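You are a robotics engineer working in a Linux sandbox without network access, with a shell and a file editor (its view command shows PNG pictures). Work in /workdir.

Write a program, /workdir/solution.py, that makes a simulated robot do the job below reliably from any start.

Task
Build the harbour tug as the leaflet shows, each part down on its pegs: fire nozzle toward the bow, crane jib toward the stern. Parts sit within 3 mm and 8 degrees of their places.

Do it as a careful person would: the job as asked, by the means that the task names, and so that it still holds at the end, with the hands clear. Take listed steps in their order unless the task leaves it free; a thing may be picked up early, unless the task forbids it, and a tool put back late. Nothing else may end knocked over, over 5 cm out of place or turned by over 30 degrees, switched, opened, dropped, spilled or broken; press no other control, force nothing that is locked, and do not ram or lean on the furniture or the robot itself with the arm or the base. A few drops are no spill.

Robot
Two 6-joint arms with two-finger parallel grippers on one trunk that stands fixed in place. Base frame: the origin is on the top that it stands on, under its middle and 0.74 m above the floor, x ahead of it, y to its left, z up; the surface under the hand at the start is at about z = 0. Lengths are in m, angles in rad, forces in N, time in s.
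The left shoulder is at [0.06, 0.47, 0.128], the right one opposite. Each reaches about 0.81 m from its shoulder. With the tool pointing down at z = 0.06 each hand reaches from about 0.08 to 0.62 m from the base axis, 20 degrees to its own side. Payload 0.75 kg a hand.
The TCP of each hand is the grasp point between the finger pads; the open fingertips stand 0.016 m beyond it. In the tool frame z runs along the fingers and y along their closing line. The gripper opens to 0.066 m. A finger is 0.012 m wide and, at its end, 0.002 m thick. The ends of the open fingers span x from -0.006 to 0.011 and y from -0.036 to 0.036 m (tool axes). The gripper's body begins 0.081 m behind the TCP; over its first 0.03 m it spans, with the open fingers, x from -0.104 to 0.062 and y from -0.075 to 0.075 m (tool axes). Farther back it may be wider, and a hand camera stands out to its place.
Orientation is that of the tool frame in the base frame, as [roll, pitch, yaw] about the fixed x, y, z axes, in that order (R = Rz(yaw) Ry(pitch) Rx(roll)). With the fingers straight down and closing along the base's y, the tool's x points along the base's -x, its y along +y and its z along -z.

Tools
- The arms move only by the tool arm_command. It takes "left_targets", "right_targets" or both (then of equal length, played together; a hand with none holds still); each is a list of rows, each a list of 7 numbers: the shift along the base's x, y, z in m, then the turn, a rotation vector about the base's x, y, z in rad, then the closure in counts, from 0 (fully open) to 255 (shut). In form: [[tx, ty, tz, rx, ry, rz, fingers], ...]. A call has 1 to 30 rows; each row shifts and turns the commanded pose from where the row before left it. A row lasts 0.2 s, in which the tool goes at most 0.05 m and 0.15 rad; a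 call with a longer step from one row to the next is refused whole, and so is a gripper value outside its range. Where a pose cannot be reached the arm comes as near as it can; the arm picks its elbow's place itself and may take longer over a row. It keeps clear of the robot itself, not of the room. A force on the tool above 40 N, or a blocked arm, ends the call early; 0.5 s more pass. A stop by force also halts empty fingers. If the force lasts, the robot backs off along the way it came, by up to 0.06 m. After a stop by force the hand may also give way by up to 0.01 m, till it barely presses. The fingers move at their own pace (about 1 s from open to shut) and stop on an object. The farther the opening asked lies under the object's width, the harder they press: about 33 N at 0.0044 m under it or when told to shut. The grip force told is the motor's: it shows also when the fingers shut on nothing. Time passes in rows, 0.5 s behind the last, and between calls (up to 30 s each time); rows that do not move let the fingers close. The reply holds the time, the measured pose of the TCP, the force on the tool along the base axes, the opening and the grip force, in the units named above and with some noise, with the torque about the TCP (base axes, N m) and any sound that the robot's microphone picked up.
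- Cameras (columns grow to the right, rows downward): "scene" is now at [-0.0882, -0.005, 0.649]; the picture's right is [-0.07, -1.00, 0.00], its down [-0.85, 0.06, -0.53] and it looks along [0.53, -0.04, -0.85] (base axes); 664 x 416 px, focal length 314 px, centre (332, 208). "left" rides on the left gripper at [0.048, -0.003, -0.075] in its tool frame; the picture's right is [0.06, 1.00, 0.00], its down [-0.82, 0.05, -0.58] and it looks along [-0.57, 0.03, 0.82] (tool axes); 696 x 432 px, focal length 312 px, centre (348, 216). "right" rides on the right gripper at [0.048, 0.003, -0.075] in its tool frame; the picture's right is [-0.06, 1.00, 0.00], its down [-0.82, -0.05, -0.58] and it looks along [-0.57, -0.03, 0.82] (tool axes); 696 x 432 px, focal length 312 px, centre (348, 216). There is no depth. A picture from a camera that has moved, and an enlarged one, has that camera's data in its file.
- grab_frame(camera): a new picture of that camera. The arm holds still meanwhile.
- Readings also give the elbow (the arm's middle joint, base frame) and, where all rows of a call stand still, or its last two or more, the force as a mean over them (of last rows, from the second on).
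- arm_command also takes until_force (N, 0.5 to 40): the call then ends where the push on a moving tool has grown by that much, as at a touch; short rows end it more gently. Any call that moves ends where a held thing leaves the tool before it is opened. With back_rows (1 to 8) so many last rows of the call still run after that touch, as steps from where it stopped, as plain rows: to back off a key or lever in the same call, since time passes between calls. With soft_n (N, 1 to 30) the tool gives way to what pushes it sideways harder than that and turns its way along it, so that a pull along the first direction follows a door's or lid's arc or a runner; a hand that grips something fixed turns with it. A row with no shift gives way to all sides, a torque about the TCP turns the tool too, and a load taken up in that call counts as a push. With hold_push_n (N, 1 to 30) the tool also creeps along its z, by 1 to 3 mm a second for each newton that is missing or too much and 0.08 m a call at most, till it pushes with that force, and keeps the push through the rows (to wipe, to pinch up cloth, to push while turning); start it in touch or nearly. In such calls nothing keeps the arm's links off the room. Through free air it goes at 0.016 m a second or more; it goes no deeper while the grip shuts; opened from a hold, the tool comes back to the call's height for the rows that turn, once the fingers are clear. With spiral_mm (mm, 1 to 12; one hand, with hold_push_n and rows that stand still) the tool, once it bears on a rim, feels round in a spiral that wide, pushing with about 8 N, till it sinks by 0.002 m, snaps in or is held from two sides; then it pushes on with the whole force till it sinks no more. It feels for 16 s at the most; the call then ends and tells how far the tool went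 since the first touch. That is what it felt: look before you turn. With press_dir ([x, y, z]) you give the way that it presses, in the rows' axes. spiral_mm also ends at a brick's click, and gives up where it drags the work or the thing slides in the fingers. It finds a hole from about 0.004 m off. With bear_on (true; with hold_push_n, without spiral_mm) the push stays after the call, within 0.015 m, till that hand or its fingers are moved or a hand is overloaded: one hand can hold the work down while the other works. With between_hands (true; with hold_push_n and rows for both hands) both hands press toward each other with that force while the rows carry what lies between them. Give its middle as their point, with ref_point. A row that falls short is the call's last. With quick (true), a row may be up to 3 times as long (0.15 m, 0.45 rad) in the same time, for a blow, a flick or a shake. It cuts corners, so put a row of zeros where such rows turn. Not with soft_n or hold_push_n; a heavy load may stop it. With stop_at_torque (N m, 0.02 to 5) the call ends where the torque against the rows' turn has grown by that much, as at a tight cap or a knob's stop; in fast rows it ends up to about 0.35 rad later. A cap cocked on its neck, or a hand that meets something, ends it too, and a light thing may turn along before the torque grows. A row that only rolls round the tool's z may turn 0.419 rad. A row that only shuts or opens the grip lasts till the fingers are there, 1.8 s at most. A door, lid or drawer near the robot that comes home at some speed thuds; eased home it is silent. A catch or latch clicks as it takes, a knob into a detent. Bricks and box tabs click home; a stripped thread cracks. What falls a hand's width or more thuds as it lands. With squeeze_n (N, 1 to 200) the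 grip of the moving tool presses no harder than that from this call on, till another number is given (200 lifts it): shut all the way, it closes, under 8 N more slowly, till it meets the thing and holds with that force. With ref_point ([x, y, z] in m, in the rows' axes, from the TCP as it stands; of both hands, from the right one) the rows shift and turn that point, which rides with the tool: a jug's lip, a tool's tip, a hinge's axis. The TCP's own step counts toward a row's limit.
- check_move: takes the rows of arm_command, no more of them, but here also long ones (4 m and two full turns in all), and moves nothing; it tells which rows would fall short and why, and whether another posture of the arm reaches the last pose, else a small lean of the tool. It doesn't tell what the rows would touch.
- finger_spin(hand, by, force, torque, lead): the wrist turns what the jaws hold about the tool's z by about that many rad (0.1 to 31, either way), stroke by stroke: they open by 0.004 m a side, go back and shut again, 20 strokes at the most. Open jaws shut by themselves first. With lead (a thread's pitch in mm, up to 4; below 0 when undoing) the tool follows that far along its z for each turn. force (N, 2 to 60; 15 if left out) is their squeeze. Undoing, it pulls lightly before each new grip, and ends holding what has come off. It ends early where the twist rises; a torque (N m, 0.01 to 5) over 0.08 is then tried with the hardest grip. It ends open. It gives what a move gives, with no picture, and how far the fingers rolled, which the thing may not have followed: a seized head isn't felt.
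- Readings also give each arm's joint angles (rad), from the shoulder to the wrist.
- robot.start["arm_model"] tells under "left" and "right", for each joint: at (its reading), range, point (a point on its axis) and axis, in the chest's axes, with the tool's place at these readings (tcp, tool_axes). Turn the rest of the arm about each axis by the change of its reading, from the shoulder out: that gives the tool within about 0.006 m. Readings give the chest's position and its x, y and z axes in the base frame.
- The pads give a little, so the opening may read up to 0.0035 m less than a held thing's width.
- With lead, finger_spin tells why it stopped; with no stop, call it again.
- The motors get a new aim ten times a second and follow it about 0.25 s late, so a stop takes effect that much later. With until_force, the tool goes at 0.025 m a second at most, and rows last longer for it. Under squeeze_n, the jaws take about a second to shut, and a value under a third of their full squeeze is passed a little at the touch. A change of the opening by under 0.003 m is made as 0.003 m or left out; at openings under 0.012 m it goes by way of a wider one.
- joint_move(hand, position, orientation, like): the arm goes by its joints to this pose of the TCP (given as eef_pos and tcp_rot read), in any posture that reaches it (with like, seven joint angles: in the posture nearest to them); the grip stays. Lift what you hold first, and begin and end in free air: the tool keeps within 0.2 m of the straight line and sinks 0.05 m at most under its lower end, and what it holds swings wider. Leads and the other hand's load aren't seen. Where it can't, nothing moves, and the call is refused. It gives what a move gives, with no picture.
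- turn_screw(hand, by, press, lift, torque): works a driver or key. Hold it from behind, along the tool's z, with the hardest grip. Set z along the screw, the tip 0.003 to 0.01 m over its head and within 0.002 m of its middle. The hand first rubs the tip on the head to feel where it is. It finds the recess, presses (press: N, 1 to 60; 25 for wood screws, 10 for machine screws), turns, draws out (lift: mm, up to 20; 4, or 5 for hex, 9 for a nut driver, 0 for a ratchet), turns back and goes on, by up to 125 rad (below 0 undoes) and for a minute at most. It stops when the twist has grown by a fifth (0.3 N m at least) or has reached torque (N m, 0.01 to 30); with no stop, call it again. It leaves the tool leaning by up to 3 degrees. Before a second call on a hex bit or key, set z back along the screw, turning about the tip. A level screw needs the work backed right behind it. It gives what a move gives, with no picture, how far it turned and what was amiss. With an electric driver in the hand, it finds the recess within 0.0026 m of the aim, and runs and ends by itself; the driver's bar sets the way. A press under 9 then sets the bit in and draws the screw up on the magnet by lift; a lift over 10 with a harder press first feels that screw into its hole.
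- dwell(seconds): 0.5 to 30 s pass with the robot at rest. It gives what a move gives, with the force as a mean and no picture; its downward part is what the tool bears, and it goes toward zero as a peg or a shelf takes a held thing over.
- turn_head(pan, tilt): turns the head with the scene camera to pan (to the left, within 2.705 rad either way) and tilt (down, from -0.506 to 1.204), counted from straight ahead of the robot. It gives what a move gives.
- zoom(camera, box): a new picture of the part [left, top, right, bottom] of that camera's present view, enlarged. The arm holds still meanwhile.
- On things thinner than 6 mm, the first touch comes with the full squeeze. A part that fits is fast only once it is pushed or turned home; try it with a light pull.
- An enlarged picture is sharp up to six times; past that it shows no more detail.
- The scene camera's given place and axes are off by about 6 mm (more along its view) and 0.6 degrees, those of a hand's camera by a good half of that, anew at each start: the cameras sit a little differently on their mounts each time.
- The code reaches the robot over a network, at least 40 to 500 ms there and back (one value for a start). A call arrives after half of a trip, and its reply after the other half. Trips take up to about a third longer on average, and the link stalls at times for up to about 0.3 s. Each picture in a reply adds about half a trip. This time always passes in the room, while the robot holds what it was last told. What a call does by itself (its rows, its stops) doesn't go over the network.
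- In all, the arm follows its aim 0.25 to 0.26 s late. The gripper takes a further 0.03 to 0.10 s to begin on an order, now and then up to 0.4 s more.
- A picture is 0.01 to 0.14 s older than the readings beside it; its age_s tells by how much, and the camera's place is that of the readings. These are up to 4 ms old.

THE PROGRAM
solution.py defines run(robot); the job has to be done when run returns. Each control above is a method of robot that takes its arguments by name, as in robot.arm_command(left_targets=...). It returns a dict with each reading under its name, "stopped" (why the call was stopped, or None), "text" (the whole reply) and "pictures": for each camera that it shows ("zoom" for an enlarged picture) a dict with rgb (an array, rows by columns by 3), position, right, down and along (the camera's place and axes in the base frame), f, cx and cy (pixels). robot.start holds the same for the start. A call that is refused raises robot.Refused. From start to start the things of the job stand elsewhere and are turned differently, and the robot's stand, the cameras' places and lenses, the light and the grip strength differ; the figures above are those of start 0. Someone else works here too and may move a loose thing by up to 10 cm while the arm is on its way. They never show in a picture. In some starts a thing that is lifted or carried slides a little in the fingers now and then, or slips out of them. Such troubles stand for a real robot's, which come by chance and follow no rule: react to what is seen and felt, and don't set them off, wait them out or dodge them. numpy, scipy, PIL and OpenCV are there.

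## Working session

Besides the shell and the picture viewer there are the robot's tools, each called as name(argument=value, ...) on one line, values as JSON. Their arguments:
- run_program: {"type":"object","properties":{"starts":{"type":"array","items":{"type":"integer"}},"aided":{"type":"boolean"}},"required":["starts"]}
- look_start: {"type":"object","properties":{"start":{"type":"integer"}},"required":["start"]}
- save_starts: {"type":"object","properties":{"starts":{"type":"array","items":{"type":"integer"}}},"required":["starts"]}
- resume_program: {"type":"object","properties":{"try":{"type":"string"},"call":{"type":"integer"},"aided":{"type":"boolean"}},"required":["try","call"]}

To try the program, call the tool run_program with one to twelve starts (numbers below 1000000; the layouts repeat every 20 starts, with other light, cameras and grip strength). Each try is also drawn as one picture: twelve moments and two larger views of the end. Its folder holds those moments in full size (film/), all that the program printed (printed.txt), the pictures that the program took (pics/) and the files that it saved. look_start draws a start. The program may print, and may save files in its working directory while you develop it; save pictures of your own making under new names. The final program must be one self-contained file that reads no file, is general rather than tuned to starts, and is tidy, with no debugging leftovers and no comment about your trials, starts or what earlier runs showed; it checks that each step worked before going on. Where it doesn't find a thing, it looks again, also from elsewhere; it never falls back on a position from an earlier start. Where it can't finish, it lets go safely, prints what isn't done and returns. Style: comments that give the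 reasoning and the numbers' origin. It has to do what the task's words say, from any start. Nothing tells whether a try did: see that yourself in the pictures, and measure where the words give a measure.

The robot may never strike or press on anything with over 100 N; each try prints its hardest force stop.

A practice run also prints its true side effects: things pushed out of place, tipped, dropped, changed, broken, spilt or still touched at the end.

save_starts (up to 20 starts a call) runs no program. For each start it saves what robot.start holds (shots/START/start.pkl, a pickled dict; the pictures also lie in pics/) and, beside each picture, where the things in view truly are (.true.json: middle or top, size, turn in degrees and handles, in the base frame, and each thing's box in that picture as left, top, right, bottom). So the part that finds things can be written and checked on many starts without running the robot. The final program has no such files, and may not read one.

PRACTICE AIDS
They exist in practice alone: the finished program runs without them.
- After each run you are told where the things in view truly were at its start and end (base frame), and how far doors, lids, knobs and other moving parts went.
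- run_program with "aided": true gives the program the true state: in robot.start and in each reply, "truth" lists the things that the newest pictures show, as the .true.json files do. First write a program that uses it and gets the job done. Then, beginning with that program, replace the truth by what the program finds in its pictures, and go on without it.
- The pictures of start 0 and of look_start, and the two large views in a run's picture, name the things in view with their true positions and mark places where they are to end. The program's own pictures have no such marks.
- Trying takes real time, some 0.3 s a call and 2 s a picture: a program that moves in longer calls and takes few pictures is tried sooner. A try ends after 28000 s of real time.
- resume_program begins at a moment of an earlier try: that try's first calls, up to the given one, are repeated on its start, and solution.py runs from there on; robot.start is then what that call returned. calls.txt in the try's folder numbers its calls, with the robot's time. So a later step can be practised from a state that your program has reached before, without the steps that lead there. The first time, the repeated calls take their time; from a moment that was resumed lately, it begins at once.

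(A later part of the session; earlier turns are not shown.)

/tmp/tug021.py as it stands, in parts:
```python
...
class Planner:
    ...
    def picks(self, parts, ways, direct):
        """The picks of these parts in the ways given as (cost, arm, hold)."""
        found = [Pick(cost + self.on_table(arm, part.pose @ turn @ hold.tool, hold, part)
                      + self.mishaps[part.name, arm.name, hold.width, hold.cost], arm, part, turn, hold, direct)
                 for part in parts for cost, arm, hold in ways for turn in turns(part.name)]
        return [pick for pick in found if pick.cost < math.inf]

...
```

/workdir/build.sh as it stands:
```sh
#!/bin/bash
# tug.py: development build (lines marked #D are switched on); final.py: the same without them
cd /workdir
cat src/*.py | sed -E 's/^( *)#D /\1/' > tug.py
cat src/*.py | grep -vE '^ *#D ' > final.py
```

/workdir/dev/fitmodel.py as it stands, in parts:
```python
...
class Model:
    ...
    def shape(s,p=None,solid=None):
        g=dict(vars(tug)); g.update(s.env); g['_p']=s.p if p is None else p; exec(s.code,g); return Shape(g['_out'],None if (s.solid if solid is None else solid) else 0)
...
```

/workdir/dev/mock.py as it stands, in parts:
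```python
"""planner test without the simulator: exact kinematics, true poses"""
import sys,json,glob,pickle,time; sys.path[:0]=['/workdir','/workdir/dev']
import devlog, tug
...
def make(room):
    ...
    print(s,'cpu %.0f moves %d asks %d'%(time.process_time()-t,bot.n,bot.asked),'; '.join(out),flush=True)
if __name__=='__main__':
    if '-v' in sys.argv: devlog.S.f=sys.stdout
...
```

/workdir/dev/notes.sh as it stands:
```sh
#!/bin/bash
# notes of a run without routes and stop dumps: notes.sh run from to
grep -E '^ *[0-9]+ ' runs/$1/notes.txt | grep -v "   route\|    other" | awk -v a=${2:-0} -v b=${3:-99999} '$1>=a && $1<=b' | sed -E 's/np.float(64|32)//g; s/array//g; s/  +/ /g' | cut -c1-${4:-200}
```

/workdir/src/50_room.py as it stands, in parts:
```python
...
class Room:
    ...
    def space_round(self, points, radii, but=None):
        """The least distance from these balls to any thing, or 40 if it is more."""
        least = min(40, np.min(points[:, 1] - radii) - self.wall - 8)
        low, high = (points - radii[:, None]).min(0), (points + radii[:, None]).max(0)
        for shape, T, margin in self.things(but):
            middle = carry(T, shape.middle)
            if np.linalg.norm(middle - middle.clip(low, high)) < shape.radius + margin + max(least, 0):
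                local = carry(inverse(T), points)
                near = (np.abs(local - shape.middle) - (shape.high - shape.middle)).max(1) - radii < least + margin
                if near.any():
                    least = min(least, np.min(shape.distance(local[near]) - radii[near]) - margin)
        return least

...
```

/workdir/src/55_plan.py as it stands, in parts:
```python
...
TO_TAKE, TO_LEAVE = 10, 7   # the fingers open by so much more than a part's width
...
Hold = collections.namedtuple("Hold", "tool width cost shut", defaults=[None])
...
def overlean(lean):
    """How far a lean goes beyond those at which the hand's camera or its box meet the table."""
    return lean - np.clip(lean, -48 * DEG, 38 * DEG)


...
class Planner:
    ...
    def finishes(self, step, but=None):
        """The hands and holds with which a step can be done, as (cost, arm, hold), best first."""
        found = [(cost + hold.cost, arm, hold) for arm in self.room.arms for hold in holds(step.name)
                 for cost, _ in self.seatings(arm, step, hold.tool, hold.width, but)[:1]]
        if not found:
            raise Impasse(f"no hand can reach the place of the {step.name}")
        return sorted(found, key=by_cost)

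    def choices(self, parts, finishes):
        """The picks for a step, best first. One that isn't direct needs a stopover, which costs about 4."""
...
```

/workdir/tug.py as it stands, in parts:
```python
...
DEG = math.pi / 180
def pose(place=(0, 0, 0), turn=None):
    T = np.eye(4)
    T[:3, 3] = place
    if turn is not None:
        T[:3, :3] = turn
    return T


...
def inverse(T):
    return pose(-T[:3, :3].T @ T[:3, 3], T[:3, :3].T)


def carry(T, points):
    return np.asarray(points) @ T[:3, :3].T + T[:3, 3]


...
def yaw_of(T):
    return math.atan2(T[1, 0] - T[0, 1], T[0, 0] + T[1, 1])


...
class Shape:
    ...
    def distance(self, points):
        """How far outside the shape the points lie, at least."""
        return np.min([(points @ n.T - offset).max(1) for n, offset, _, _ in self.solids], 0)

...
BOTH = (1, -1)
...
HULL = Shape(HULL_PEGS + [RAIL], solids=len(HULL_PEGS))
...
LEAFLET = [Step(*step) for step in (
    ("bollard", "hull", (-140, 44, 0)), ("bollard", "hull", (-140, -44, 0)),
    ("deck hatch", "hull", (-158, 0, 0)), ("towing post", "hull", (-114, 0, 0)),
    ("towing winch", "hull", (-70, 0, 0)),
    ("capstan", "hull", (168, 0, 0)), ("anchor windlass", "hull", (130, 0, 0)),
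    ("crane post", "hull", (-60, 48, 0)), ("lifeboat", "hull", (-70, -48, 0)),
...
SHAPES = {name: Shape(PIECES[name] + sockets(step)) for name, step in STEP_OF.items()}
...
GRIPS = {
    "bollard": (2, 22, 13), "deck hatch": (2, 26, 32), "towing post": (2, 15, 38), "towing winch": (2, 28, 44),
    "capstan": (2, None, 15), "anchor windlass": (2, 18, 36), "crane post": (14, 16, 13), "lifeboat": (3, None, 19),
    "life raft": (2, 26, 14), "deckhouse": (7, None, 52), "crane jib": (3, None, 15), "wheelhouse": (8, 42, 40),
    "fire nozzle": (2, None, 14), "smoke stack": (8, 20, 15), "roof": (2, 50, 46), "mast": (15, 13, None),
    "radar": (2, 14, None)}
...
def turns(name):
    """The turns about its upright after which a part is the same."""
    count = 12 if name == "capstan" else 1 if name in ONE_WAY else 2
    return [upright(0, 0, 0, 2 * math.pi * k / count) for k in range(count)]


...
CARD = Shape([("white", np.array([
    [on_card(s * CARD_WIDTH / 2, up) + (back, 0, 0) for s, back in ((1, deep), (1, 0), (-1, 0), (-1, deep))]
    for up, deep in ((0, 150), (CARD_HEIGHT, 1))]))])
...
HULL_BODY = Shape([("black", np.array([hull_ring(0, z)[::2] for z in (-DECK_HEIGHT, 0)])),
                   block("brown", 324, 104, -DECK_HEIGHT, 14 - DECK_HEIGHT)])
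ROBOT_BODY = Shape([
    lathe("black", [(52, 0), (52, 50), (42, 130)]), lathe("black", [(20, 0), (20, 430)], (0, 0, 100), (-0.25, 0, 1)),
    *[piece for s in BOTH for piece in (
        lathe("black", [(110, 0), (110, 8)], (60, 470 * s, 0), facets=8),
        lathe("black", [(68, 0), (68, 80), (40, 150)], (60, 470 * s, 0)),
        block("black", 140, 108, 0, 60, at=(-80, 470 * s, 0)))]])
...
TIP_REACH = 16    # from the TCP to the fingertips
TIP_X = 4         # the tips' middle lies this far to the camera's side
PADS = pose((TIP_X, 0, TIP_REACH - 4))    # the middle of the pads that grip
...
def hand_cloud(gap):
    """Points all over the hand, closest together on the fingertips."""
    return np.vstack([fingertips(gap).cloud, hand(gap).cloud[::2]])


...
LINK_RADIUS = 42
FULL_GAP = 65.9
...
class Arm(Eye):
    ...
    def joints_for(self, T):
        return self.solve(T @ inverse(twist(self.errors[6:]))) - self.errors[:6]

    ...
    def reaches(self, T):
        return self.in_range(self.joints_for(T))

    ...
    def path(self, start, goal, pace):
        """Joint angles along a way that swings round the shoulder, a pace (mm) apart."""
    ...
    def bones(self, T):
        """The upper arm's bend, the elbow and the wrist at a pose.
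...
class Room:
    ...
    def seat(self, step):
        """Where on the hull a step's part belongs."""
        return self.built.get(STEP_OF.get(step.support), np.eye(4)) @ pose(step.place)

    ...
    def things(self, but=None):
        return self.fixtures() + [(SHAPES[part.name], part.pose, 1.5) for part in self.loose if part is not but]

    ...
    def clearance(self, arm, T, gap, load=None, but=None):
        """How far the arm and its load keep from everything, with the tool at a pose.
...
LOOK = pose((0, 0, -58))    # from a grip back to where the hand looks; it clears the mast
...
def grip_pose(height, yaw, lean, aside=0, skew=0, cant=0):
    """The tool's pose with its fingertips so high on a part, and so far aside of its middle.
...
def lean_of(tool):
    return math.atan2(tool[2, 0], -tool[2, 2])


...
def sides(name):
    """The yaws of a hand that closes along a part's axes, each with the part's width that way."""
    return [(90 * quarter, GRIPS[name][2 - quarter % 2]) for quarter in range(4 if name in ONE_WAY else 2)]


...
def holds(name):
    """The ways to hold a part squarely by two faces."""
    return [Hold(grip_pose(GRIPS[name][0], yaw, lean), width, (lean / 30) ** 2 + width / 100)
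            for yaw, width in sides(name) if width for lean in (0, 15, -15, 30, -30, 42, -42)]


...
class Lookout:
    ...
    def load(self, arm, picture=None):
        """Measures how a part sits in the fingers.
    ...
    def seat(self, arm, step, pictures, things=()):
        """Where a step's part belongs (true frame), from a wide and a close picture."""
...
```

```bash
cd /workdir; cat > dev/whyhold.py <<'EOF'
"""why the square holds of a part are refused: whyhold.py run name"""
import sys; sys.path[:0]=['/workdir','/workdir/dev']
from mock import *
def scene(run,name):
    K=pickle.load(open(f'/workdir/runs/{run}/kept.pkl','rb')); room=[k for k in K if k['kind']=='room'][0]
    bot,b=make(room); k=[st.name for st in LEAFLET].index(name)
    for st in LEAFLET[:k]: b.room.built[st]=b.room.seat(st)
    b.room.loose=[p for p in b.room.loose if p.name in [st.name for st in LEAFLET[k:]]]
    return bot,b,[p for p in b.room.loose if p.name==name][0]
def nearest(b,arm,T,gap,but):
    cloud=hand_cloud(round(gap)); pts,rad=carry(T,cloud),0.05*(TIP_REACH-cloud[:,2]); out=[]
    bend,elbow,wrist=arm.bones(T); links=np.vstack([bend,np.linspace(elbow,wrist,10)])
    for sh,P,m in b.room.things(but):
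        nm='card' if sh is CARD else 'hull' if sh in (HULL,HULL_BODY) else 'robot' if sh is ROBOT_BODY else [n for n in SHAPES if SHAPES[n] is sh][0]
        d=sh.distance(carry(inverse(P),pts))-rad-m; out.append((d.min(),nm,cloud[d.argmin()].round().tolist()))
        d=sh.distance(carry(inverse(P),links))-LINK_RADIUS-m; out.append((d.min(),nm,'link'))
    out.append(((pts[:,2]-rad).min()+5,'table',cloud[(pts[:,2]-rad).argmin()].round().tolist()))
    d,nm,w=min(out,key=lambda o:o[0]); return '%.0f %s %s'%(d,nm,w)
if __name__=='__main__':
    bot,b,part=scene(*sys.argv[1:3]); print(part.pose[:3,3].round(),yaw_of(part.pose)/DEG,[(T[:2,3],round(yaw_of(T)/DEG)) for T in b.room.cards])
    for arm in b.arms:
        for hold in holds(part.name):
            for turn in turns(part.name):
                T=part.pose@turn@hold.tool; lean=lean_of(hold.tool)/DEG
                if T[0,2]<0.1: continue
                print(arm.name,'w',hold.width,'lean %.0f'%lean,'z',T[:3,2].round(2),[arm.reaches(P) for P in (T,T@LOOK)],arm.joints_for(T).round(2),nearest(b,arm,T,hold.width+10,part),'|',nearest(b,arm,T@LOOK,hold.width+10,part))
EOF
./py dev/whyhold.py 025_start148 roof
```

```text
[499. -44.   0.] 108.08778875835563 [(array([496., 225.]), 0), (array([500., 795.]), 0), (array([ 472., -320.]), 3)]
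left w 46 lean 30 z [ 0.16 -0.48 -0.86] [np.True_, np.True_] [-0.79  1.17  0.6  -0.28  0.92 -2.56] -20 card [-22.0, -77.0, -79.0] | 5 card [-6.0, -35.0, 3.0]
left w 46 lean -30 z [ 0.16 -0.48 -0.86] [np.True_, np.True_] [-0.8   1.2   0.52 -0.27  0.96  0.56] -23 card [27.0, 77.0, -74.0] | 5 card [11.0, 35.0, 3.0]
left w 46 lean 42 z [ 0.21 -0.64 -0.74] [np.True_, np.True_] [-0.76  1.06  0.9  -0.6   0.59 -2.24] -25 card [-22.0, -77.0, -79.0] | 2 card [-3.0, -33.0, 8.0]
left w 46 lean -42 z [ 0.21 -0.64 -0.74] [np.True_, np.True_] [-0.77  1.07  0.86 -0.57  0.62  0.86] -27 card [27.0, 77.0, -74.0] | 2 card [10.0, 32.0, 11.0]
left w 50 lean 15 z [ 0.25  0.08 -0.97] [np.False_, np.False_] [-0.95  1.45  0.    0.25  1.61  1.9 ] -14 card [27.0, 77.0, -74.0] | 7 card [16.0, 49.0, -22.0]
left w 50 lean -15 z [ 0.25  0.08 -0.97] [np.False_, np.False_] [-0.94  1.44  0.    0.25  1.61 -1.23] -13 card [-22.0, -72.0, -74.0] | 5 card [-18.0, -52.0, -30.0]
left w 50 lean 30 z [ 0.48  0.15 -0.86] [np.False_, np.False_] [-1.02  1.48  0.    0.51  1.54  1.82] -7 smoke stack link | 12 anchor windlass [-120.0, -30.0, -125.0]
left w 50 lean -30 z [ 0.48  0.15 -0.86] [np.False_, np.False_] [-1.01  1.47  0.    0.51  1.54 -1.31] -5 smoke stack link | 12 card [-7.0, -41.0, -4.0]
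left w 50 lean 42 z [ 0.64  0.21 -0.74] [np.False_, np.False_] [-1.08  1.52  0.    0.72  1.49  1.74] -22 smoke stack link | -17 hull [-120.0, -30.0, -105.0]
left w 50 lean -42 z [ 0.64  0.21 -0.74] [np.False_, np.False_] [-1.07  1.51  0.    0.72  1.49 -1.39] -18 smoke stack link | 7 smoke stack link
right w 46 lean 30 z [ 0.16 -0.48 -0.86] [np.False_, np.False_] [ 0.92  1.48  0.   -0.46  1.94 -1.07] -20 card [-22.0, -77.0, -79.0] | 5 card [-6.0, -35.0, 3.0]
right w 46 lean -30 z [ 0.16 -0.48 -0.86] [np.False_, np.False_] [ 0.91  1.47  0.   -0.46  1.94  2.06] -23 card [27.0, 77.0, -74.0] | 5 card [11.0, 35.0, 3.0]
right w 46 lean 42 z [ 0.21 -0.64 -0.74] [np.False_, np.False_] [ 0.96  1.52  0.   -0.64  2.03 -1.09] -25 card [-22.0, -77.0, -79.0] | 2 card [-3.0, -33.0, 8.0]
right w 46 lean -42 z [ 0.21 -0.64 -0.74] [np.False_, np.False_] [ 0.95  1.51  0.   -0.65  2.03  2.04] -27 card [27.0, 77.0, -74.0] | 2 card [10.0, 32.0, 11.0]
right w 50 lean 15 z [ 0.25  0.08 -0.97] [np.True_, np.True_] [ 0.82  1.06  0.73 -0.14  1.12 -2.59] -14 card [27.0, 77.0, -74.0] | 7 card [16.0, 49.0, -22.0]
right w 50 lean -15 z [ 0.25  0.08 -0.97] [np.True_, np.True_] [ 0.81  1.09  0.66 -0.14  1.15  0.54] -13 card [-22.0, -72.0, -74.0] | 5 card [-18.0, -52.0, -30.0]
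right w 50 lean 30 z [ 0.48  0.15 -0.86] [np.True_, np.True_] [ 0.86  0.92  1.08 -0.41  0.73 -2.34] -4 card [3.0, 55.0, -43.0] | 12 anchor windlass [-120.0, -30.0, -125.0]
right w 50 lean -30 z [ 0.48  0.15 -0.86] [np.True_, np.True_] [ 0.86  0.93  1.04 -0.39  0.75  0.77] -4 card [-2.0, -56.0, -47.0] | 12 card [-7.0, -41.0, -4.0]
right w 50 lean 42 z [ 0.64  0.21 -0.74] [np.True_, np.True_] [ 0.9   0.87  1.27 -0.86  0.51 -1.89] -14 hull [-120.0, -30.0, -145.0] | -17 hull [-120.0, -30.0, -105.0]
right w 50 lean -42 z [ 0.64  0.21 -0.74] [np.True_, np.True_] [ 0.9   0.87  1.24 -0.82  0.53  1.2 ] -4 card [16.0, -53.0, -34.0] | 14 card [8.0, -35.0, 8.0]
```

```bash
cd /workdir; cat > dev/whypinch.py <<'EOF'
import sys; sys.path[:0]=['/workdir','/workdir/dev']
from whyhold import *
bot,b,part=scene(*sys.argv[1:3]); arm=b.arms[sys.argv[3]=='right']
name=part.name; rows=[]
for (yaw,w),lean,aside,skew,cant in itertools.product(sides(name),(20,30,38,-20,-30,-38,-42,-48),(0,8,-8,16,-16),(0,8,-8),(0,8,-8)):
    for turn in turns(name):
        T=part.pose@turn@grip_pose(2+(w+10)/2*abs(math.sin(cant*DEG)),yaw,lean,aside,skew,cant)
        if T[0,2]>0.2 and all(arm.reaches(P) for P in (T,T@LOOK)):
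            c=[b.room.clearance(arm,P,w+10,but=part) for P in (T,T@pose((0,0,-25)),T@LOOK)]
            rows.append((min(c),w,lean,aside,skew,cant,nearest(b,arm,T,w+10,part)))
for r in sorted(rows,reverse=True)[:12]: print(r)
print()
for r in sorted(rows,reverse=True):
    if r[4]==r[5]==0 and r[0]>-5: print(r)
EOF
./py dev/whypinch.py 025_start148 roof right; grep -h "PICK" runs/02[1-5]*/notes.txt | awk '{c=0; for(i=1;i<=NF;i++) if($i=="cost") c=$(i+1); if (c>6.5) print}' | wc -l
for f in runs/02[1-5]_*/notes.txt; do grep -E "PICK|MISHAP|grip gap|load q" $f | awk -v f=$(echo $f | cut -d/ -f2) '/PICK/{c=0; for(i=1;i<=NF;i++) if($i=="cost") c=$(i+1); if(on) print line; on=(c>6.5); n=0; if(on){ s=$0; sub(/ at .*/,"",s); gsub(/direct (True|False)/,"",s); line=f" "s}; next} on&&/grip gap/{line=line" gap "$4} on&&/MISHAP/{s=$0; sub(/.*MISHAP/,"",s); line=line" !"substr(s,1,28)} END{if(on) print line}'; done | sed -E 's/ +/ /g; s/PICK //; s/_start/_/' | sort -k3,4 | cut -c1-130
```

```text
(np.float64(6.744027625440845), 50, -38, -16, -8, -8, '7 card [-11.0, -51.0, -27.0]')
(np.float64(6.6988579820177705), 50, -42, -16, -8, -8, '7 card [13.0, -47.0, -17.0]')
(np.float64(6.19634968392155), 50, 20, 0, -8, 8, '6 card [-15.0, 52.0, -30.0]')
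(np.float64(6.180384848466538), 50, -20, -8, -8, -8, '6 card [-11.0, -57.0, -52.0]')
(np.float64(6.128703023502846), 50, -30, -16, -8, -8, '6 card [-3.0, -51.0, -27.0]')
(np.float64(6.095086132809666), 50, -30, -8, -8, -8, '6 card [3.0, -52.0, -30.0]')
(np.float64(5.84949991997574), 50, -20, -16, -8, -8, '6 card [-5.0, -53.0, -34.0]')
(np.float64(5.7100405943856085), 50, -42, -8, -8, -8, '6 card [16.0, -49.0, -22.0]')
(np.float64(5.698474054875879), 50, -30, 8, -8, -8, '6 card [-9.0, 42.0, -7.0]')
(np.float64(5.697111877177969), 50, -38, -8, -8, -8, '6 card [6.0, -51.0, -27.0]')
(np.float64(5.557752289223924), 50, -30, 0, -8, -8, '6 card [18.0, -52.0, -30.0]')
(np.float64(5.184654410356371), 50, -38, 8, -8, -8, '5 card [20.0, -53.0, -34.0]')

(np.float64(-1.8432343340828177), 50, -48, -16, 0, 0, '-2 card [11.0, -49.0, -22.0]')
(np.float64(-2.033296438529631), 50, -42, -16, 0, 0, '-2 card [-3.0, -51.0, -27.0]')
(np.float64(-2.4079634851049607), 50, -38, -16, 0, 0, '-2 card [-6.0, -52.0, -30.0]')
(np.float64(-2.7010573337363657), 50, -30, -16, 0, 0, '-3 card [-5.0, -53.0, -34.0]')
(np.float64(-3.1049917840656103), 50, -38, -8, 0, 0, '-3 card [17.0, -51.0, -27.0]')
(np.float64(-3.2893748150949356), 50, -42, -8, 0, 0, '-3 card [15.0, -51.0, -27.0]')
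(np.float64(-3.4378715251230894), 50, 30, 8, 0, 0, '-3 hull [-120.0, -30.0, -125.0]')
(np.float64(-3.638769519310303), 50, -30, -8, 0, 0, '-4 card [-21.0, -57.0, -52.0]')
(np.float64(-3.6870421212003155), 50, 20, 8, 0, 0, '-4 card [13.0, 57.0, -52.0]')
(np.float64(-3.795501051723372), 50, -20, -16, 0, 0, '-4 card [-16.0, -57.0, -52.0]')
(np.float64(-3.851010845273469), 50, -48, -8, 0, 0, '-4 card [15.0, -51.0, -27.0]')
(np.float64(-4.0642507442268325), 50, 20, 16, 0, 0, '-4 card [29.0, 58.0, -56.0]')
(np.float64(-4.23062093569579), 50, -20, -8, 0, 0, '-4 card [-6.0, -57.0, -52.0]')
(np.float64(-4.290667930335485), 50, 30, 0, 0, 0, '-4 card [3.0, 55.0, -43.0]')
(np.float64(-4.389783289367084), 50, -30, 0, 0, 0, '-4 card [-2.0, -56.0, -47.0]')
(np.float64(-4.461882870462272), 50, -42, 0, 0, 0, '-4 card [16.0, -53.0, -34.0]')
(np.float64(-4.501109140308147), 50, -48, 0, 0, 0, '-5 card [9.0, -53.0, -34.0]')
(np.float64(-4.574013000672737), 50, -38, 0, 0, 0, '-5 card [16.0, -53.0, -34.0]')
81
022_56 463 capstan right cost 12.17 width 15.10 lean 60.00 ! the right hand doesn't get 
022_56 476 capstan right cost 11.37 width 15.10 lean 60.00 ! the right hand doesn't get 
022_56 489 capstan right cost 12.23 width 15.10 lean 60.00 ! the right hand doesn't get 
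022_56 504 capstan right cost 12.47 width 15.10 lean 66.00 gap 13.90
022_64 446 capstan right cost 14.75 width 15.10 lean 66.00 gap 14.30
021_57 612 crane jib left cost 10.43 width 25.63 lean 30.00 gap 14.30
023_77 578 crane jib left cost 12.85 width 19.61 lean 30.00 gap 14.00
022_48 444 crane post left cost 21.82 width 20.00 lean 90.00 gap 19.10
022_50 370 crane post left cost 16.02 width 16.00 lean 72.00 gap 15.40
021_64 331 deck hatch right cost 7.00 width 36.20 lean 30.00 gap 35.40
022_56 194 deck hatch right cost 28.68 width 26.00 lean 126.00 ! the right hand doesn't get 
022_56 207 deck hatch right cost 27.43 width 26.00 lean 126.00 gap 25.10
022_64 187 deck hatch right cost 8.94 width 33.79 lean 21.48 gap 32.00
022_64 241 deck hatch right cost 30.03 width 32.00 lean 138.00 gap 31.50
022_64 278 deck hatch left cost 6.54 width 32 lean 42.00 gap 31.50
023_84 200 deck hatch right cost 9.52 width 33.79 lean 21.48 gap 31.80
023_91 187 deck hatch left cost 26.42 width 26.00 lean 120.00 ! the left arm was stopped: s
023_91 199 deck hatch left cost 24.63 width 26.00 lean 114.00 ! the left arm was stopped: s
023_91 213 deck hatch left cost 23.33 width 26.00 lean 108.00 gap 10.10 ! there is no free place for ! the left arm was stopped: s
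023_91 288 deck hatch left cost 27.59 width 26.00 lean 120.00 ! there is no room to grip th
023_91 302 deck hatch left cost 36.72 width 32.00 lean 174.00 ! the left arm was stopped: s
023_91 316 deck hatch left cost 25.23 width 26.00 lean 108.00 ! the deck hatch is no longer
023_91 340 deck hatch left cost 27.44 width 26.00 lean 126.00 ! the deck hatch is no longer
023_91 351 deck hatch left cost 11.68 width 32.00 lean 54.00 ! the deck hatch is no longer
023_91 375 deck hatch left cost 27.77 width 26.00 lean 120.00 ! there is no room to grip th
025_144 202 deck hatch right cost 9.52 width 33.79 lean 21.48 gap 31.50
025_147 219 deck hatch left cost 7.06 width 32.00 lean 10.00 gap 31.20
021_74 658 fire nozzle right cost 6.54 width 16.37 lean 30.00 gap 13.40
022_48 789 fire nozzle right cost 18.95 width 14.00 lean 96.00 gap 13.20
022_48 827 fire nozzle right cost 12.82 width 14.00 lean 60.00 gap 13.20
022_50 732 fire nozzle right cost 15.16 width 25.61 lean 54.00 gap 14.30
022_56 1072 fire nozzle right cost 12.48 width 18.38 lean 44.41 gap 13.70
023_76 717 fire nozzle right cost 11.02 width 14.00 lean 30.00 ! there is no room to grip th
023_76 833 fire nozzle right cost 9.79 width 15.75 lean 30.95 gap 13.40
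023_94 661 fire nozzle right cost 8.69 width 16.37 lean 20.00 gap 13.70
022_42 658 life raft left cost 16.08 width 26.00 lean 72.00 gap 25.20
022_43 500 life raft left cost 10.15 width 26.00 lean 42.00 gap 25.50
022_45 512 life raft right cost 14.08 width 26.00 lean 72.00 gap 25.50
022_45 646 life raft right cost 10.21 width 26.00 lean 48.00 gap 25.50
022_50 515 life raft right cost 19.96 width 14.00 lean 90.00 gap 13.20
022_53 634 life raft right cost 18.01 width 14.00 lean 84.00 gap 13.30
021_64 633 lifeboat right cost 10.60 width 32.80 lean 30.00 ! the right arm was stopped: ! it found no way there; noth
021_64 680 lifeboat right cost 11.49 width 38.62 lean 15.00 gap 17.20
022_53 449 lifeboat right cost 29.06 width 39.30 lean 96.00 ! the right arm was stopped: 
022_53 493 lifeboat right cost 37.97 width 39.30 lean 138.00 gap 29.00
022_53 523 lifeboat right cost 19.94 width 46.30 lean 42.00 gap 44.80
022_64 714 lifeboat right cost 13.43 width 21.78 lean 44.41 ! the right arm was stopped: 
022_64 945 lifeboat right cost 15.21 width 25.89 lean 44.41 gap 18.40
023_84 594 lifeboat right cost 13.48 width 21.23 lean 33.65 ! the right arm was stopped: 
023_84 928 lifeboat right cost 15.84 width 38.62 lean 20.00 gap 17.00
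025_144 610 lifeboat right cost 14.09 width 27.63 lean 30.95 ! the right arm was stopped: 
025_144 872 lifeboat right cost 14.50 width 31.33 lean 20.00 gap 19.80
022_41 918 mast left cost 9.90 width 14.68 lean 42.00 gap 11.40
021_61 704 mast right cost 7.55 width 14.89 lean 30.00 gap 11.40
025_141 640 mast right cost 9.40 width 12.67 lean 30.00 gap 11.20
025_148 747 roof left cost 14.44 width 51.57 lean 33.65 ! there is no room to grip th
022_43 810 roof right cost 26.13 width 50.00 lean 120.00 gap 49.40
022_48 984 roof right cost 9.80 width 52.10 lean 21.48 gap 49.20 ! the right arm was stopped: 
023_77 1141 roof right cost 26.33 width 46.00 lean 120.00 ! the roof is no longer there
023_77 794 roof right cost 17.55 width 56.98 lean 48.00 gap 0.00 ! the fingers haven't got the
023_77 804 roof right cost 18.81 width 56.98 lean 48.00 gap 0.00 ! the fingers haven't got the
023_77 814 roof right cost 18.86 width 56.98 lean 48.00 gap 0.00 ! the fingers haven't got the
023_77 824 roof right cost 19.54 width 56.98 lean 48.00 gap 0.00 ! the fingers haven't got the
023_77 834 roof right cost 15.13 width 51.83 lean 48.00 gap 45.10
023_88 728 roof right cost 10.91 width 52.28 lean 21.48 gap 29.50
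025_148 714 roof right cost 11.49 width 53.63 lean 38.00 gap 0.00 ! the fingers haven't got the
025_148 726 roof right cost 11.36 width 52.28 lean 21.48 ! the roof doesn't lie as it 
025_148 733 roof right cost 13.87 width 51.29 lean 18.80 gap 0.00 ! the fingers haven't got the
025_148 758 roof right cost 18.21 width 54.66 lean 25.41 ! there is no room to grip th ! no hand can take the roof ! no hand can t
021_58 716 smoke stack left cost 7.48 width 20.87 lean 30.00 gap 19.00
022_43 734 smoke stack left cost 8.98 width 20.00 lean 48.00 gap 19.00
022_45 934 smoke stack left cost 22.77 width 20.00 lean 102.00 gap 19.40
022_47 794 smoke stack left cost 10.57 width 15.00 lean 48.00 gap 13.90
022_50 847 smoke stack left cost 18.87 width 20.00 lean 84.00 gap 19.00
023_78 656 smoke stack left cost 9.81 width 20.87 lean 20.00 gap 19.10
023_87 685 smoke stack right cost 7.20 width 20.00 lean 20.00 gap 19.20
025_147 793 smoke stack right cost 7.20 width 20.00 lean 20.00 gap 18.90
022_48 250 towing post left cost 11.56 width 38.00 lean 60.00 gap 37.30
022_53 235 towing post left cost 11.17 width 38.00 lean 60.00 gap 37.40
022_42 823 wheelhouse left cost 8.78 width 40.30 lean 10.00 gap 38.90
023_82 622 wheelhouse left cost 7.46 width 40.30 lean 0.00 gap 38.90
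```

```bash
cd /workdir; cat > /tmp/e.py <<'EOF'
import sys,glob; sys.path[:0]=['/workdir/dev']; from ed import *
between('src/55_plan.py','    shape, low, found = SHAPES[name], GRIPS[name][0], []','    return sorted(found, key=lambda hold','''    shape, low, found = SHAPES[name], GRIPS[name][0], []
    leans, skews = (0, 10, -10, 20, -20, 30, -30, 38, -38, 48), (0, 8, -8, 15, -15, 30, -30, 45, -45)
    askew = itertools.product((low, low + 3), leans, [0], skews, range(-16, 17, 8))
    by_an_end = itertools.product((low, low + 4), leans, BOTH, skews, [0])
    fallen = itertools.product({0, 2, low + 3}, [*range(48, 181, 6), *range(-48, -180, -6)], [0], [0], [0])
    for (height, lean, end, skew, cant), (yaw, square) in itertools.product([*askew, *by_an_end, *fallen], sides(name)):
        height += ((square or 0) + TO_TAKE) / 2 * abs(math.sin(cant * DEG))
        half = shape.pieces[0][1][0, :, yaw // 90 % 2].max()
        aside = end * min(20, half - 3)
        tool = grip_pose(height, yaw, lean, aside, skew, cant)
        x, y, z = carry(inverse(tool), shape.cloud).T
        # A finger widens by 0.28 mm a side for each mm from its tip.
        abreast = np.abs(x - TIP_X) < 8 + 0.28 * (TIP_REACH - z)
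        between, gripped = (y[abreast & (z < TIP_REACH + more)] for more in (2, -3))
        width = 2 * np.abs(between).max(initial=0)
        if width + TO_LEAVE < FULL_GAP and height + 3 < shape.high[2] and len(gripped):
            cost = (2 + abs(lean) / 20 + abs(overlean(lean_of(tool))) / (6 * DEG) + abs(skew) / 15 + abs(cant) / 5
                    + abs(end) + abs(height - low) / 10 + abs(width - (square or 0)) / 5)
            # A finger squeezes the part out if it comes round its end, or hardly reaches down to its side.
            beyond = abs(end) * max(0, abs(aside) + width / 2 * abs(math.sin(skew * DEG)) + 2 - half)
            cost += beyond / 1.5 + (np.ptp(between) - np.ptp(gripped)) / 4
            found.append(Hold(tool, width, cost, grip_pose(height, yaw, lean, aside)))
''')
EOF
./py /tmp/e.py; ./build.sh; cat > dev/picks.py <<'EOF'
"""the best picks of a part in a run's room: picks.py run:name ..."""
import sys; sys.path[:0]=['/workdir','/workdir/dev']
from whyhold import *
def describe(h):
    if h.shut is None: return 'square lean %.0f'%(lean_of(h.tool)/DEG)
    P=h.tool@PADS; y=P[:3,1]; S=(h.shut@PADS)[:3,1]
    return 'pinch lean %.0f aside %.0f skew %.0f cant %.0f z %.0f'%(lean_of(h.shut)/DEG,np.hypot(*P[:2,3]),math.asin(np.cross(S,y)[2])/DEG,math.asin(y[2])/DEG,P[2,3])
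for a in sys.argv[1:]:
    run,name=a.split(':'); bot,b,part=scene(run,name); step=next(s for s in LEAFLET if s.name==name)
    for part in [p for p in b.room.loose if p.name==name]:
        C=list(itertools.islice(b.planner.choices([part],b.planner.finishes(step)),4))
        if C and C[0].hold.shut is None: continue
        print(a,part.pose[:2,3].round())
        for c in C: print('    %s %.1f w %.1f %s | %s'%(c.arm.name,c.cost,c.hold.width,describe(c.hold),nearest(b,c.arm,part.pose@c.turn@c.hold.tool,c.hold.width+10,part)))
EOF
./py dev/picks.py 025_start148:roof 023_start88:roof "025_start144:deck hatch" 025_start144:lifeboat "023_start94:fire nozzle" "023_start77:crane jib" 025_start141:mast "023_start78:smoke stack" "023_start76:fire nozzle"
```

```text
025_start148:roof [499. -44.]
    right 12.5 w 53.3 pinch lean -38 aside 0 skew -8 cant -8 z 12 | 4 card [12.0, -54.0, -30.0]
    right 12.9 w 50.8 pinch lean 0 aside 0 skew 0 cant -16 z 17 | 5 card [63.0, -12.0, -77.0]
    right 12.9 w 53.9 pinch lean -30 aside 0 skew -8 cant -8 z 12 | 4 card [15.0, -54.0, -30.0]
    right 13.0 w 50.5 pinch lean 0 aside 0 skew 0 cant -16 z 14 | 4 card [63.0, -12.0, -77.0]
023_start88:roof [499. -45.]
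    right 12.5 w 53.3 pinch lean -38 aside 0 skew -8 cant -8 z 12 | 3 card [17.0, -53.0, -27.0]
    right 12.9 w 50.8 pinch lean 0 aside 0 skew 0 cant -16 z 17 | 6 card [63.0, -12.0, -77.0]
    right 12.9 w 53.9 pinch lean -30 aside 0 skew -8 cant -8 z 12 | 3 card [15.0, -54.0, -30.0]
    right 13.0 w 50.5 pinch lean 0 aside 0 skew 0 cant -16 z 14 | 4 card [63.0, -12.0, -77.0]
025_start144:deck hatch [ 556. -163.]
    right 10.5 w 33.8 pinch lean 20 aside 0 skew 0 cant 8 z 10 | 2 card [32.0, 72.0, -74.0]
    right 10.5 w 35.0 pinch lean 20 aside 0 skew -8 cant 8 z 10 | 5 card [-8.0, 45.0, -30.0]
    right 10.7 w 33.8 pinch lean 20 aside 0 skew 0 cant 8 z 13 | 2 card [-11.0, 44.0, -30.0]
    right 10.8 w 33.8 pinch lean -20 aside 0 skew 0 cant -8 z 13 | 2 card [-120.0, 0.0, -95.0]
025_start144:lifeboat [ 185. -542.]
    right 15.6 w 38.6 pinch lean 10 aside 0 skew 45 cant 0 z 11 | 11 table [-1.0, -25.0, 16.0]
    right 16.2 w 38.6 pinch lean -30 aside 0 skew 45 cant 0 z 9 | 8 table [9.0, 26.0, 16.0]
    right 16.5 w 38.6 pinch lean -30 aside 0 skew 45 cant 0 z 12 | 11 table [9.0, 26.0, 16.0]
    right 16.6 w 38.6 pinch lean 38 aside 0 skew -45 cant 0 z 9 | 4 life raft [-95.0, -22.0, -95.0]
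023_start94:fire nozzle [ 198. -500.]
    right 10.2 w 19.2 pinch lean 20 aside 0 skew -30 cant 0 z 7 | 7 table [-1.0, 15.0, 16.0]
    right 10.5 w 19.2 pinch lean 20 aside 0 skew -30 cant 0 z 10 | 10 table [-1.0, 15.0, 16.0]
    right 10.7 w 19.2 pinch lean 30 aside 0 skew -30 cant 0 z 8 | 7 table [-1.0, 15.0, 16.0]
    right 10.7 w 19.2 pinch lean -30 aside 0 skew -30 cant 0 z 8 | 7 table [9.0, -14.0, 16.0]
023_start77:crane jib [383. -27.]
    left 12.0 w 17.9 pinch lean -38 aside 0 skew -8 cant -8 z 14 | 3 hull [32.0, -72.0, -74.0]
    right 12.7 w 20.1 pinch lean 10 aside 0 skew 8 cant -16 z 11 | 3 hull [-21.0, -39.0, -39.0]
    left 12.8 w 19.6 pinch lean 30 aside 11 skew -15 cant 0 z 13 | 3 hull [22.0, 39.0, -39.0]
    right 12.8 w 20.1 pinch lean -10 aside 0 skew 8 cant 16 z 11 | 4 hull [22.0, 39.0, -39.0]
025_start141:mast [451.  26.]
    right 9.4 w 13.9 pinch lean 30 aside 0 skew 8 cant 0 z 24 | 3 life raft [-22.0, -77.0, -79.0]
    left 9.5 w 14.8 pinch lean 38 aside 0 skew -15 cant 0 z 21 | 3 hull [-22.0, 77.0, -74.0]
    left 9.5 w 14.8 pinch lean -38 aside 0 skew -15 cant 0 z 21 | 4 hull [32.0, -72.0, -74.0]
    right 9.5 w 12.7 pinch lean -30 aside 6 skew 0 cant 0 z 25 | 3 crane jib [-22.0, 77.0, -74.0]
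023_start78:smoke stack [449.   3.]
    right 9.7 w 20.9 pinch lean -10 aside 0 skew -15 cant 0 z 16 | 3 bollard [63.0, 12.0, -77.0]
    left 10.1 w 20.9 pinch lean -30 aside 0 skew 15 cant 0 z 14 | 13 table [9.0, -15.0, 16.0]
    left 10.1 w 21.1 pinch lean 20 aside 0 skew 30 cant 0 z 13 | 8 hull [25.0, 42.0, -47.0]
    left 10.2 w 21.1 pinch lean 30 aside 0 skew 30 cant 0 z 14 | 13 table [-1.0, 16.0, 16.0]
023_start76:fire nozzle [ 188. -391.]
    right 8.2 w 14.0 pinch lean 10 aside 5 skew 0 cant 0 z 11 | 3 hull [-16.0, -39.0, -52.0]
    right 8.4 w 16.4 pinch lean 0 aside 0 skew -15 cant 0 z 6 | 2 hull [-24.0, -39.0, -47.0]
    right 8.7 w 16.4 pinch lean 0 aside 0 skew -15 cant 0 z 9 | 2 hull [-24.0, -39.0, -47.0]
    right 9.3 w 14.0 pinch lean 10 aside 5 skew 0 cant 0 z 7 | 1 hull [-22.0, -40.0, -56.0]
```

```bash
cd /workdir; cat > /tmp/e.py <<'EOF'
import sys,glob; sys.path[:0]=['/workdir/dev']; from ed import *
sub('src/50_room.py','''                    least = min(least, np.min(shape.distance(local[near]) - radii[near]) - margin)
''','''                    space = np.min(shape.distance(local[near]) - radii[near])
                    # A leaflet takes no harm from being brushed: its margin may be used up, but counts for little.
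                    least = min(least, max(space - margin, min(space, space / 6) if shape is CARD else -math.inf))
''')
EOF
./py /tmp/e.py; ./build.sh; sed -i 's/if C and C\[0\].hold.shut is None: continue/if C and C[0].cost<3: continue/' dev/picks.py; ./py dev/picks.py 025_start148:roof 023_start88:roof "025_start144:deck hatch" 025_start141:mast "023_start78:smoke stack" "025_start147:smoke stack" "025_start147:deck hatch" 025_start142:wheelhouse; cat dev/droptest.py; cat dev/relook.py; n=$(grep -m1 "PICK deck hatch" runs/025_start147/notes.txt | awk '{print $1}'); dev/notes.sh 025_start147 $n $((n+50)) 170 | head -20
```

```text
025_start148:roof [499. -44.]
    right 4.0 w 50.0 square lean -30 | -4 card [-2.0, -56.0, -47.0]
    right 4.9 w 50.0 square lean -42 | -4 card [16.0, -53.0, -34.0]
    right 8.4 w 50.0 square lean -30 | -4 card [-2.0, -56.0, -47.0]
    right 9.3 w 50.0 square lean -42 | -4 card [16.0, -53.0, -34.0]
023_start88:roof [499. -45.]
    right 4.1 w 50.0 square lean -30 | -5 card [-11.0, -57.0, -52.0]
    right 4.9 w 50.0 square lean -42 | -5 card [9.0, -53.0, -34.0]
    right 8.5 w 50.0 square lean -30 | -5 card [-11.0, -57.0, -52.0]
    right 9.4 w 50.0 square lean -42 | -5 card [9.0, -53.0, -34.0]
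025_start144:deck hatch [ 556. -163.]
    right 3.5 w 32.0 square lean -30 | -3 card [18.0, -44.0, -30.0]
    right 7.8 w 32.0 square lean -30 | -3 card [18.0, -44.0, -30.0]
    right 9.9 w 32.0 pinch lean -30 aside 0 skew 0 cant 0 z 8 | -3 card [18.0, -44.0, -30.0]
    right 10.1 w 32.0 pinch lean -30 aside 0 skew 0 cant 0 z 11 | -2 card [15.0, -44.0, -30.0]
025_start141:mast [451.  26.]
    right 9.4 w 13.9 pinch lean 30 aside 0 skew 8 cant 0 z 24 | 3 life raft [-22.0, -77.0, -79.0]
    left 9.5 w 14.8 pinch lean 38 aside 0 skew -15 cant 0 z 21 | 3 hull [-22.0, 77.0, -74.0]
    left 9.5 w 14.8 pinch lean -38 aside 0 skew -15 cant 0 z 21 | 4 hull [32.0, -72.0, -74.0]
    right 9.5 w 12.7 pinch lean -30 aside 6 skew 0 cant 0 z 25 | 3 crane jib [-22.0, 77.0, -74.0]
023_start78:smoke stack [449.   3.]
    right 9.7 w 20.9 pinch lean -10 aside 0 skew -15 cant 0 z 16 | 3 bollard [63.0, 12.0, -77.0]
    left 10.1 w 20.9 pinch lean -30 aside 0 skew 15 cant 0 z 14 | 13 table [9.0, -15.0, 16.0]
    left 10.1 w 21.1 pinch lean 20 aside 0 skew 30 cant 0 z 13 | 8 hull [25.0, 42.0, -47.0]
    left 10.2 w 21.1 pinch lean 30 aside 0 skew 30 cant 0 z 14 | 13 table [-1.0, 16.0, 16.0]
025_start147:smoke stack [ -5. -85.]
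    right 7.2 w 20.0 pinch lean 20 aside 0 skew 0 cant 0 z 13 | 9 robot [63.0, -7.0, -77.0]
    right 7.5 w 20.0 pinch lean 20 aside 0 skew 0 cant 0 z 16 | 9 robot [63.0, -7.0, -77.0]
    right 7.8 w 20.5 pinch lean 20 aside 0 skew 8 cant 0 z 13 | 9 robot [63.0, 12.0, -77.0]
    right 7.8 w 20.5 pinch lean 20 aside 0 skew -8 cant 0 z 13 | 7 robot [63.0, -12.0, -77.0]
025_start147:deck hatch [360. -47.]
    right 4.5 w 26.0 square lean 0 | 5 hull [-27.0, 36.0, -56.0]
    right 4.5 w 26.0 square lean 0 | 7 table [-1.0, 19.0, 16.0]
    right 5.0 w 26.0 square lean -15 | 7 table [9.0, -18.0, 16.0]
    right 5.1 w 26.0 square lean 15 | 7 table [-1.0, 19.0, 16.0]
025_start142:wheelhouse [105.   3.]
    left 7.5 w 40.3 pinch lean 0 aside 18 skew 0 cant 0 z 12 | 10 robot [63.0, 12.0, -77.0]
    right 7.5 w 40.3 pinch lean 0 aside 18 skew 0 cant 0 z 12 | 10 robot [63.0, 12.0, -77.0]
    left 7.9 w 40.3 pinch lean 0 aside 18 skew 0 cant 0 z 16 | 10 robot [63.0, 12.0, -77.0]
    right 7.9 w 40.3 pinch lean 0 aside 18 skew 0 cant 0 z 16 | 10 robot [63.0, 12.0, -77.0]
"""development only: drops some parts on purpose, to practise picking up fallen ones"""
import sys,os,re; sys.path[:0]=['/workdir','/workdir/dev']
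import drive, devlog
def what(robot):
    import tug, numpy as np
    b=tug.Builder(robot); rng=np.random.default_rng(int(abs(robot.start['left_eef_pos'][1])*1e5))
    drops={tug.LEAFLET[k] for k in rng.choice([0,1,2,3,5,6,7,7,8,9,10,14,15,16,16,18,18,19],5)}
    devlog.note('DROPS',[s.name for s in drops],os.getcwd())
    build_in=b.build_in
    def bi(arm,step):
        if step in drops and np.hypot(*arm.tool[:2,3])>200:
            drops.discard(step)
            for lean in rng.permutation([-35,35]):
                T=tug.raised(arm.tool,15)@tug.twist((0,0,0,0,lean*tug.DEG,0))
                if arm.reaches(T) and b.room.clearance(arm,T,arm.gap+15,arm.load)>12 and not arm.refusals([T],arm.gap+15):
                    arm.move(T,pace=10); break
            devlog.note('TEST DROP',step.name,devlog.tw(arm.tool@arm.load.pose))
            arm.grip(min(65,arm.gap+18)); raise tug.Mishap('test drop of the '+step.name)
        build_in(arm,step)
    b.build_in=bi
    persist=b.persist
    def p(action,*a):
        ok=persist(action,*a)
        if not ok and action==b.do: print('GIVEN UP',a[0].name); drops.clear(); return a[0].name not in ('crane post','deckhouse','wheelhouse','roof','mast') and (b.room.built.__setitem__(a[0],tug.pose((0,0,-60))) or True)
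        return ok
    b.persist=p
    b.build()
    print('left',[s.name for s in tug.LEAFLET if s not in b.room.built])
def run(robot): drive.run(robot,what)
"""runs the present close look on saved states: relook.py run [calls]"""
import sys,pickle,time; sys.path[:0]=['/workdir','/workdir/dev']
import replay, devlog, io
from tug import *
run=sys.argv[1]; only=[int(a) for a in sys.argv[2:] if a!='-v']
r=replay.Replay(run,notes=False)
for d in pickle.load(open(f'/workdir/looks/{run}.pkl','rb')):
    if only and d['n']+2 not in only: continue
    r.n=0; b=Builder(r); r.n=d['n']; b.gauge.state[:]=d['state']; arm=next(a for a in b.arms if a.name==d['side']); arm.joints,arm.mount,arm.gap=d['joints'],d['mount'],d['gap']
    b.room.cards,b.room.wall=d['cards'],d['wall']; b.room.loose=[Part(*p) for p in d['loose']]; b.room.built={Step(*s):T for s,T in d['built']}
    part=b.room.loose[d['k']]; before=part.pose; devlog.S.f=f=io.StringIO(); t=time.process_time()
    ok=b.look.loose_part(arm,part); L=[l for l in f.getvalue().split('\n') if 'other' not in l]
    changed=ok!=d['ok'] or ok and apart(part.pose,d['after'],2,3)
    if len(L)>2 or changed:
        qs=[l.split() for l in L[1:-1]]
        print(run,L[0][:34],'tilt %.0f'%(tilt_of(before)/DEG),'|',' '.join('%s:%s/%s%s'%(q[2],q[3],q[4],'>'+q[6] if q[5]=='True' else '') for q in qs),'| %.1fs'%(time.process_time()-t),'CHANGED ok %s tilt %.0f'%(ok,tilt_of(part.pose)/DEG) if changed else '',flush=True)
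 158 PICK deck hatch right cost 4.53 direct False width 26 lean 0.00 at [359.91 -46.79 -0.1 -0.02 0.05 83.38] q [ 0.98 0.9 1.04 -0.06 1.22 -2.09]
 160 part deck hatch q 0.81 [ 1.91 -0.35 2.72 -0.04 -0.11 0.14] z 2.62
 162 pick miss [ 0.04 -1.41 0.45]
 163 grip gap 25.20 of 26 [ 0.19 1.1 0.05 -0.01 0.12 0.09]
 165 load q 0.76 [ 0.43 -0.05 0.35 0.12 0.13 0.01]
 171 SET DOWN deck hatch [120. -30. 0.05 -0. -0. 30. ]
 172 load q 0.75 [-0.07 0.01 0.05 -0.01 0.01 0.05]
 174 down at [120.89 -28.97 -0.04 -0.07 0.01 30.24]
 188 PICK deck hatch left cost 0.26 direct True width 26 lean 0.00 at [120.89 -28.97 0. 0. 0. 30.24] q [-1.45 0.83 1.16 0. 1.15 2.7 ]
 190 part deck hatch q 0.79 [-0.76 1.56 0.4 0.03 -0.02 0.36] z 0.40
 192 pick miss [-0.81 -0.82 0.29]
 193 grip gap 0.00 of 26 [-0.18 0.94 1.11 0.01 -0.24 0.15]
 193 MISHAP the fingers haven't got the deck hatch by its sides 
 204 PICK deck hatch left cost 0.32 direct True width 32 lean 0.00 at [119.45 -28. 0.4 0.04 -0.01 30.6 ] q [-1.45 0.82 1.16 0. 1.15 -2.01]
 206 part deck hatch q 0.11 [ 13.22 -10.68 0.68 0. -0.03 -0.71] z 1.09
 206 stance 0 0 0 False 0.11 [119.45 -28.01 0.05 0. 0. 0. ]
 206 stance 180 0 0 False 0.11 [119.45 -28.01 12.05 0. 180. 0. ]
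 206 stance 90 0.10 0.01 False 0.11 [129.89 -0.93 12.87 -38.33 -86.56 -37.4 ]
 206 stance 90 0.09 0.01 False 0.11 [129.17 -2.09 15.93 -86.03 -32.09 32.46]
 206 MISHAP the deck hatch is no longer there 
```

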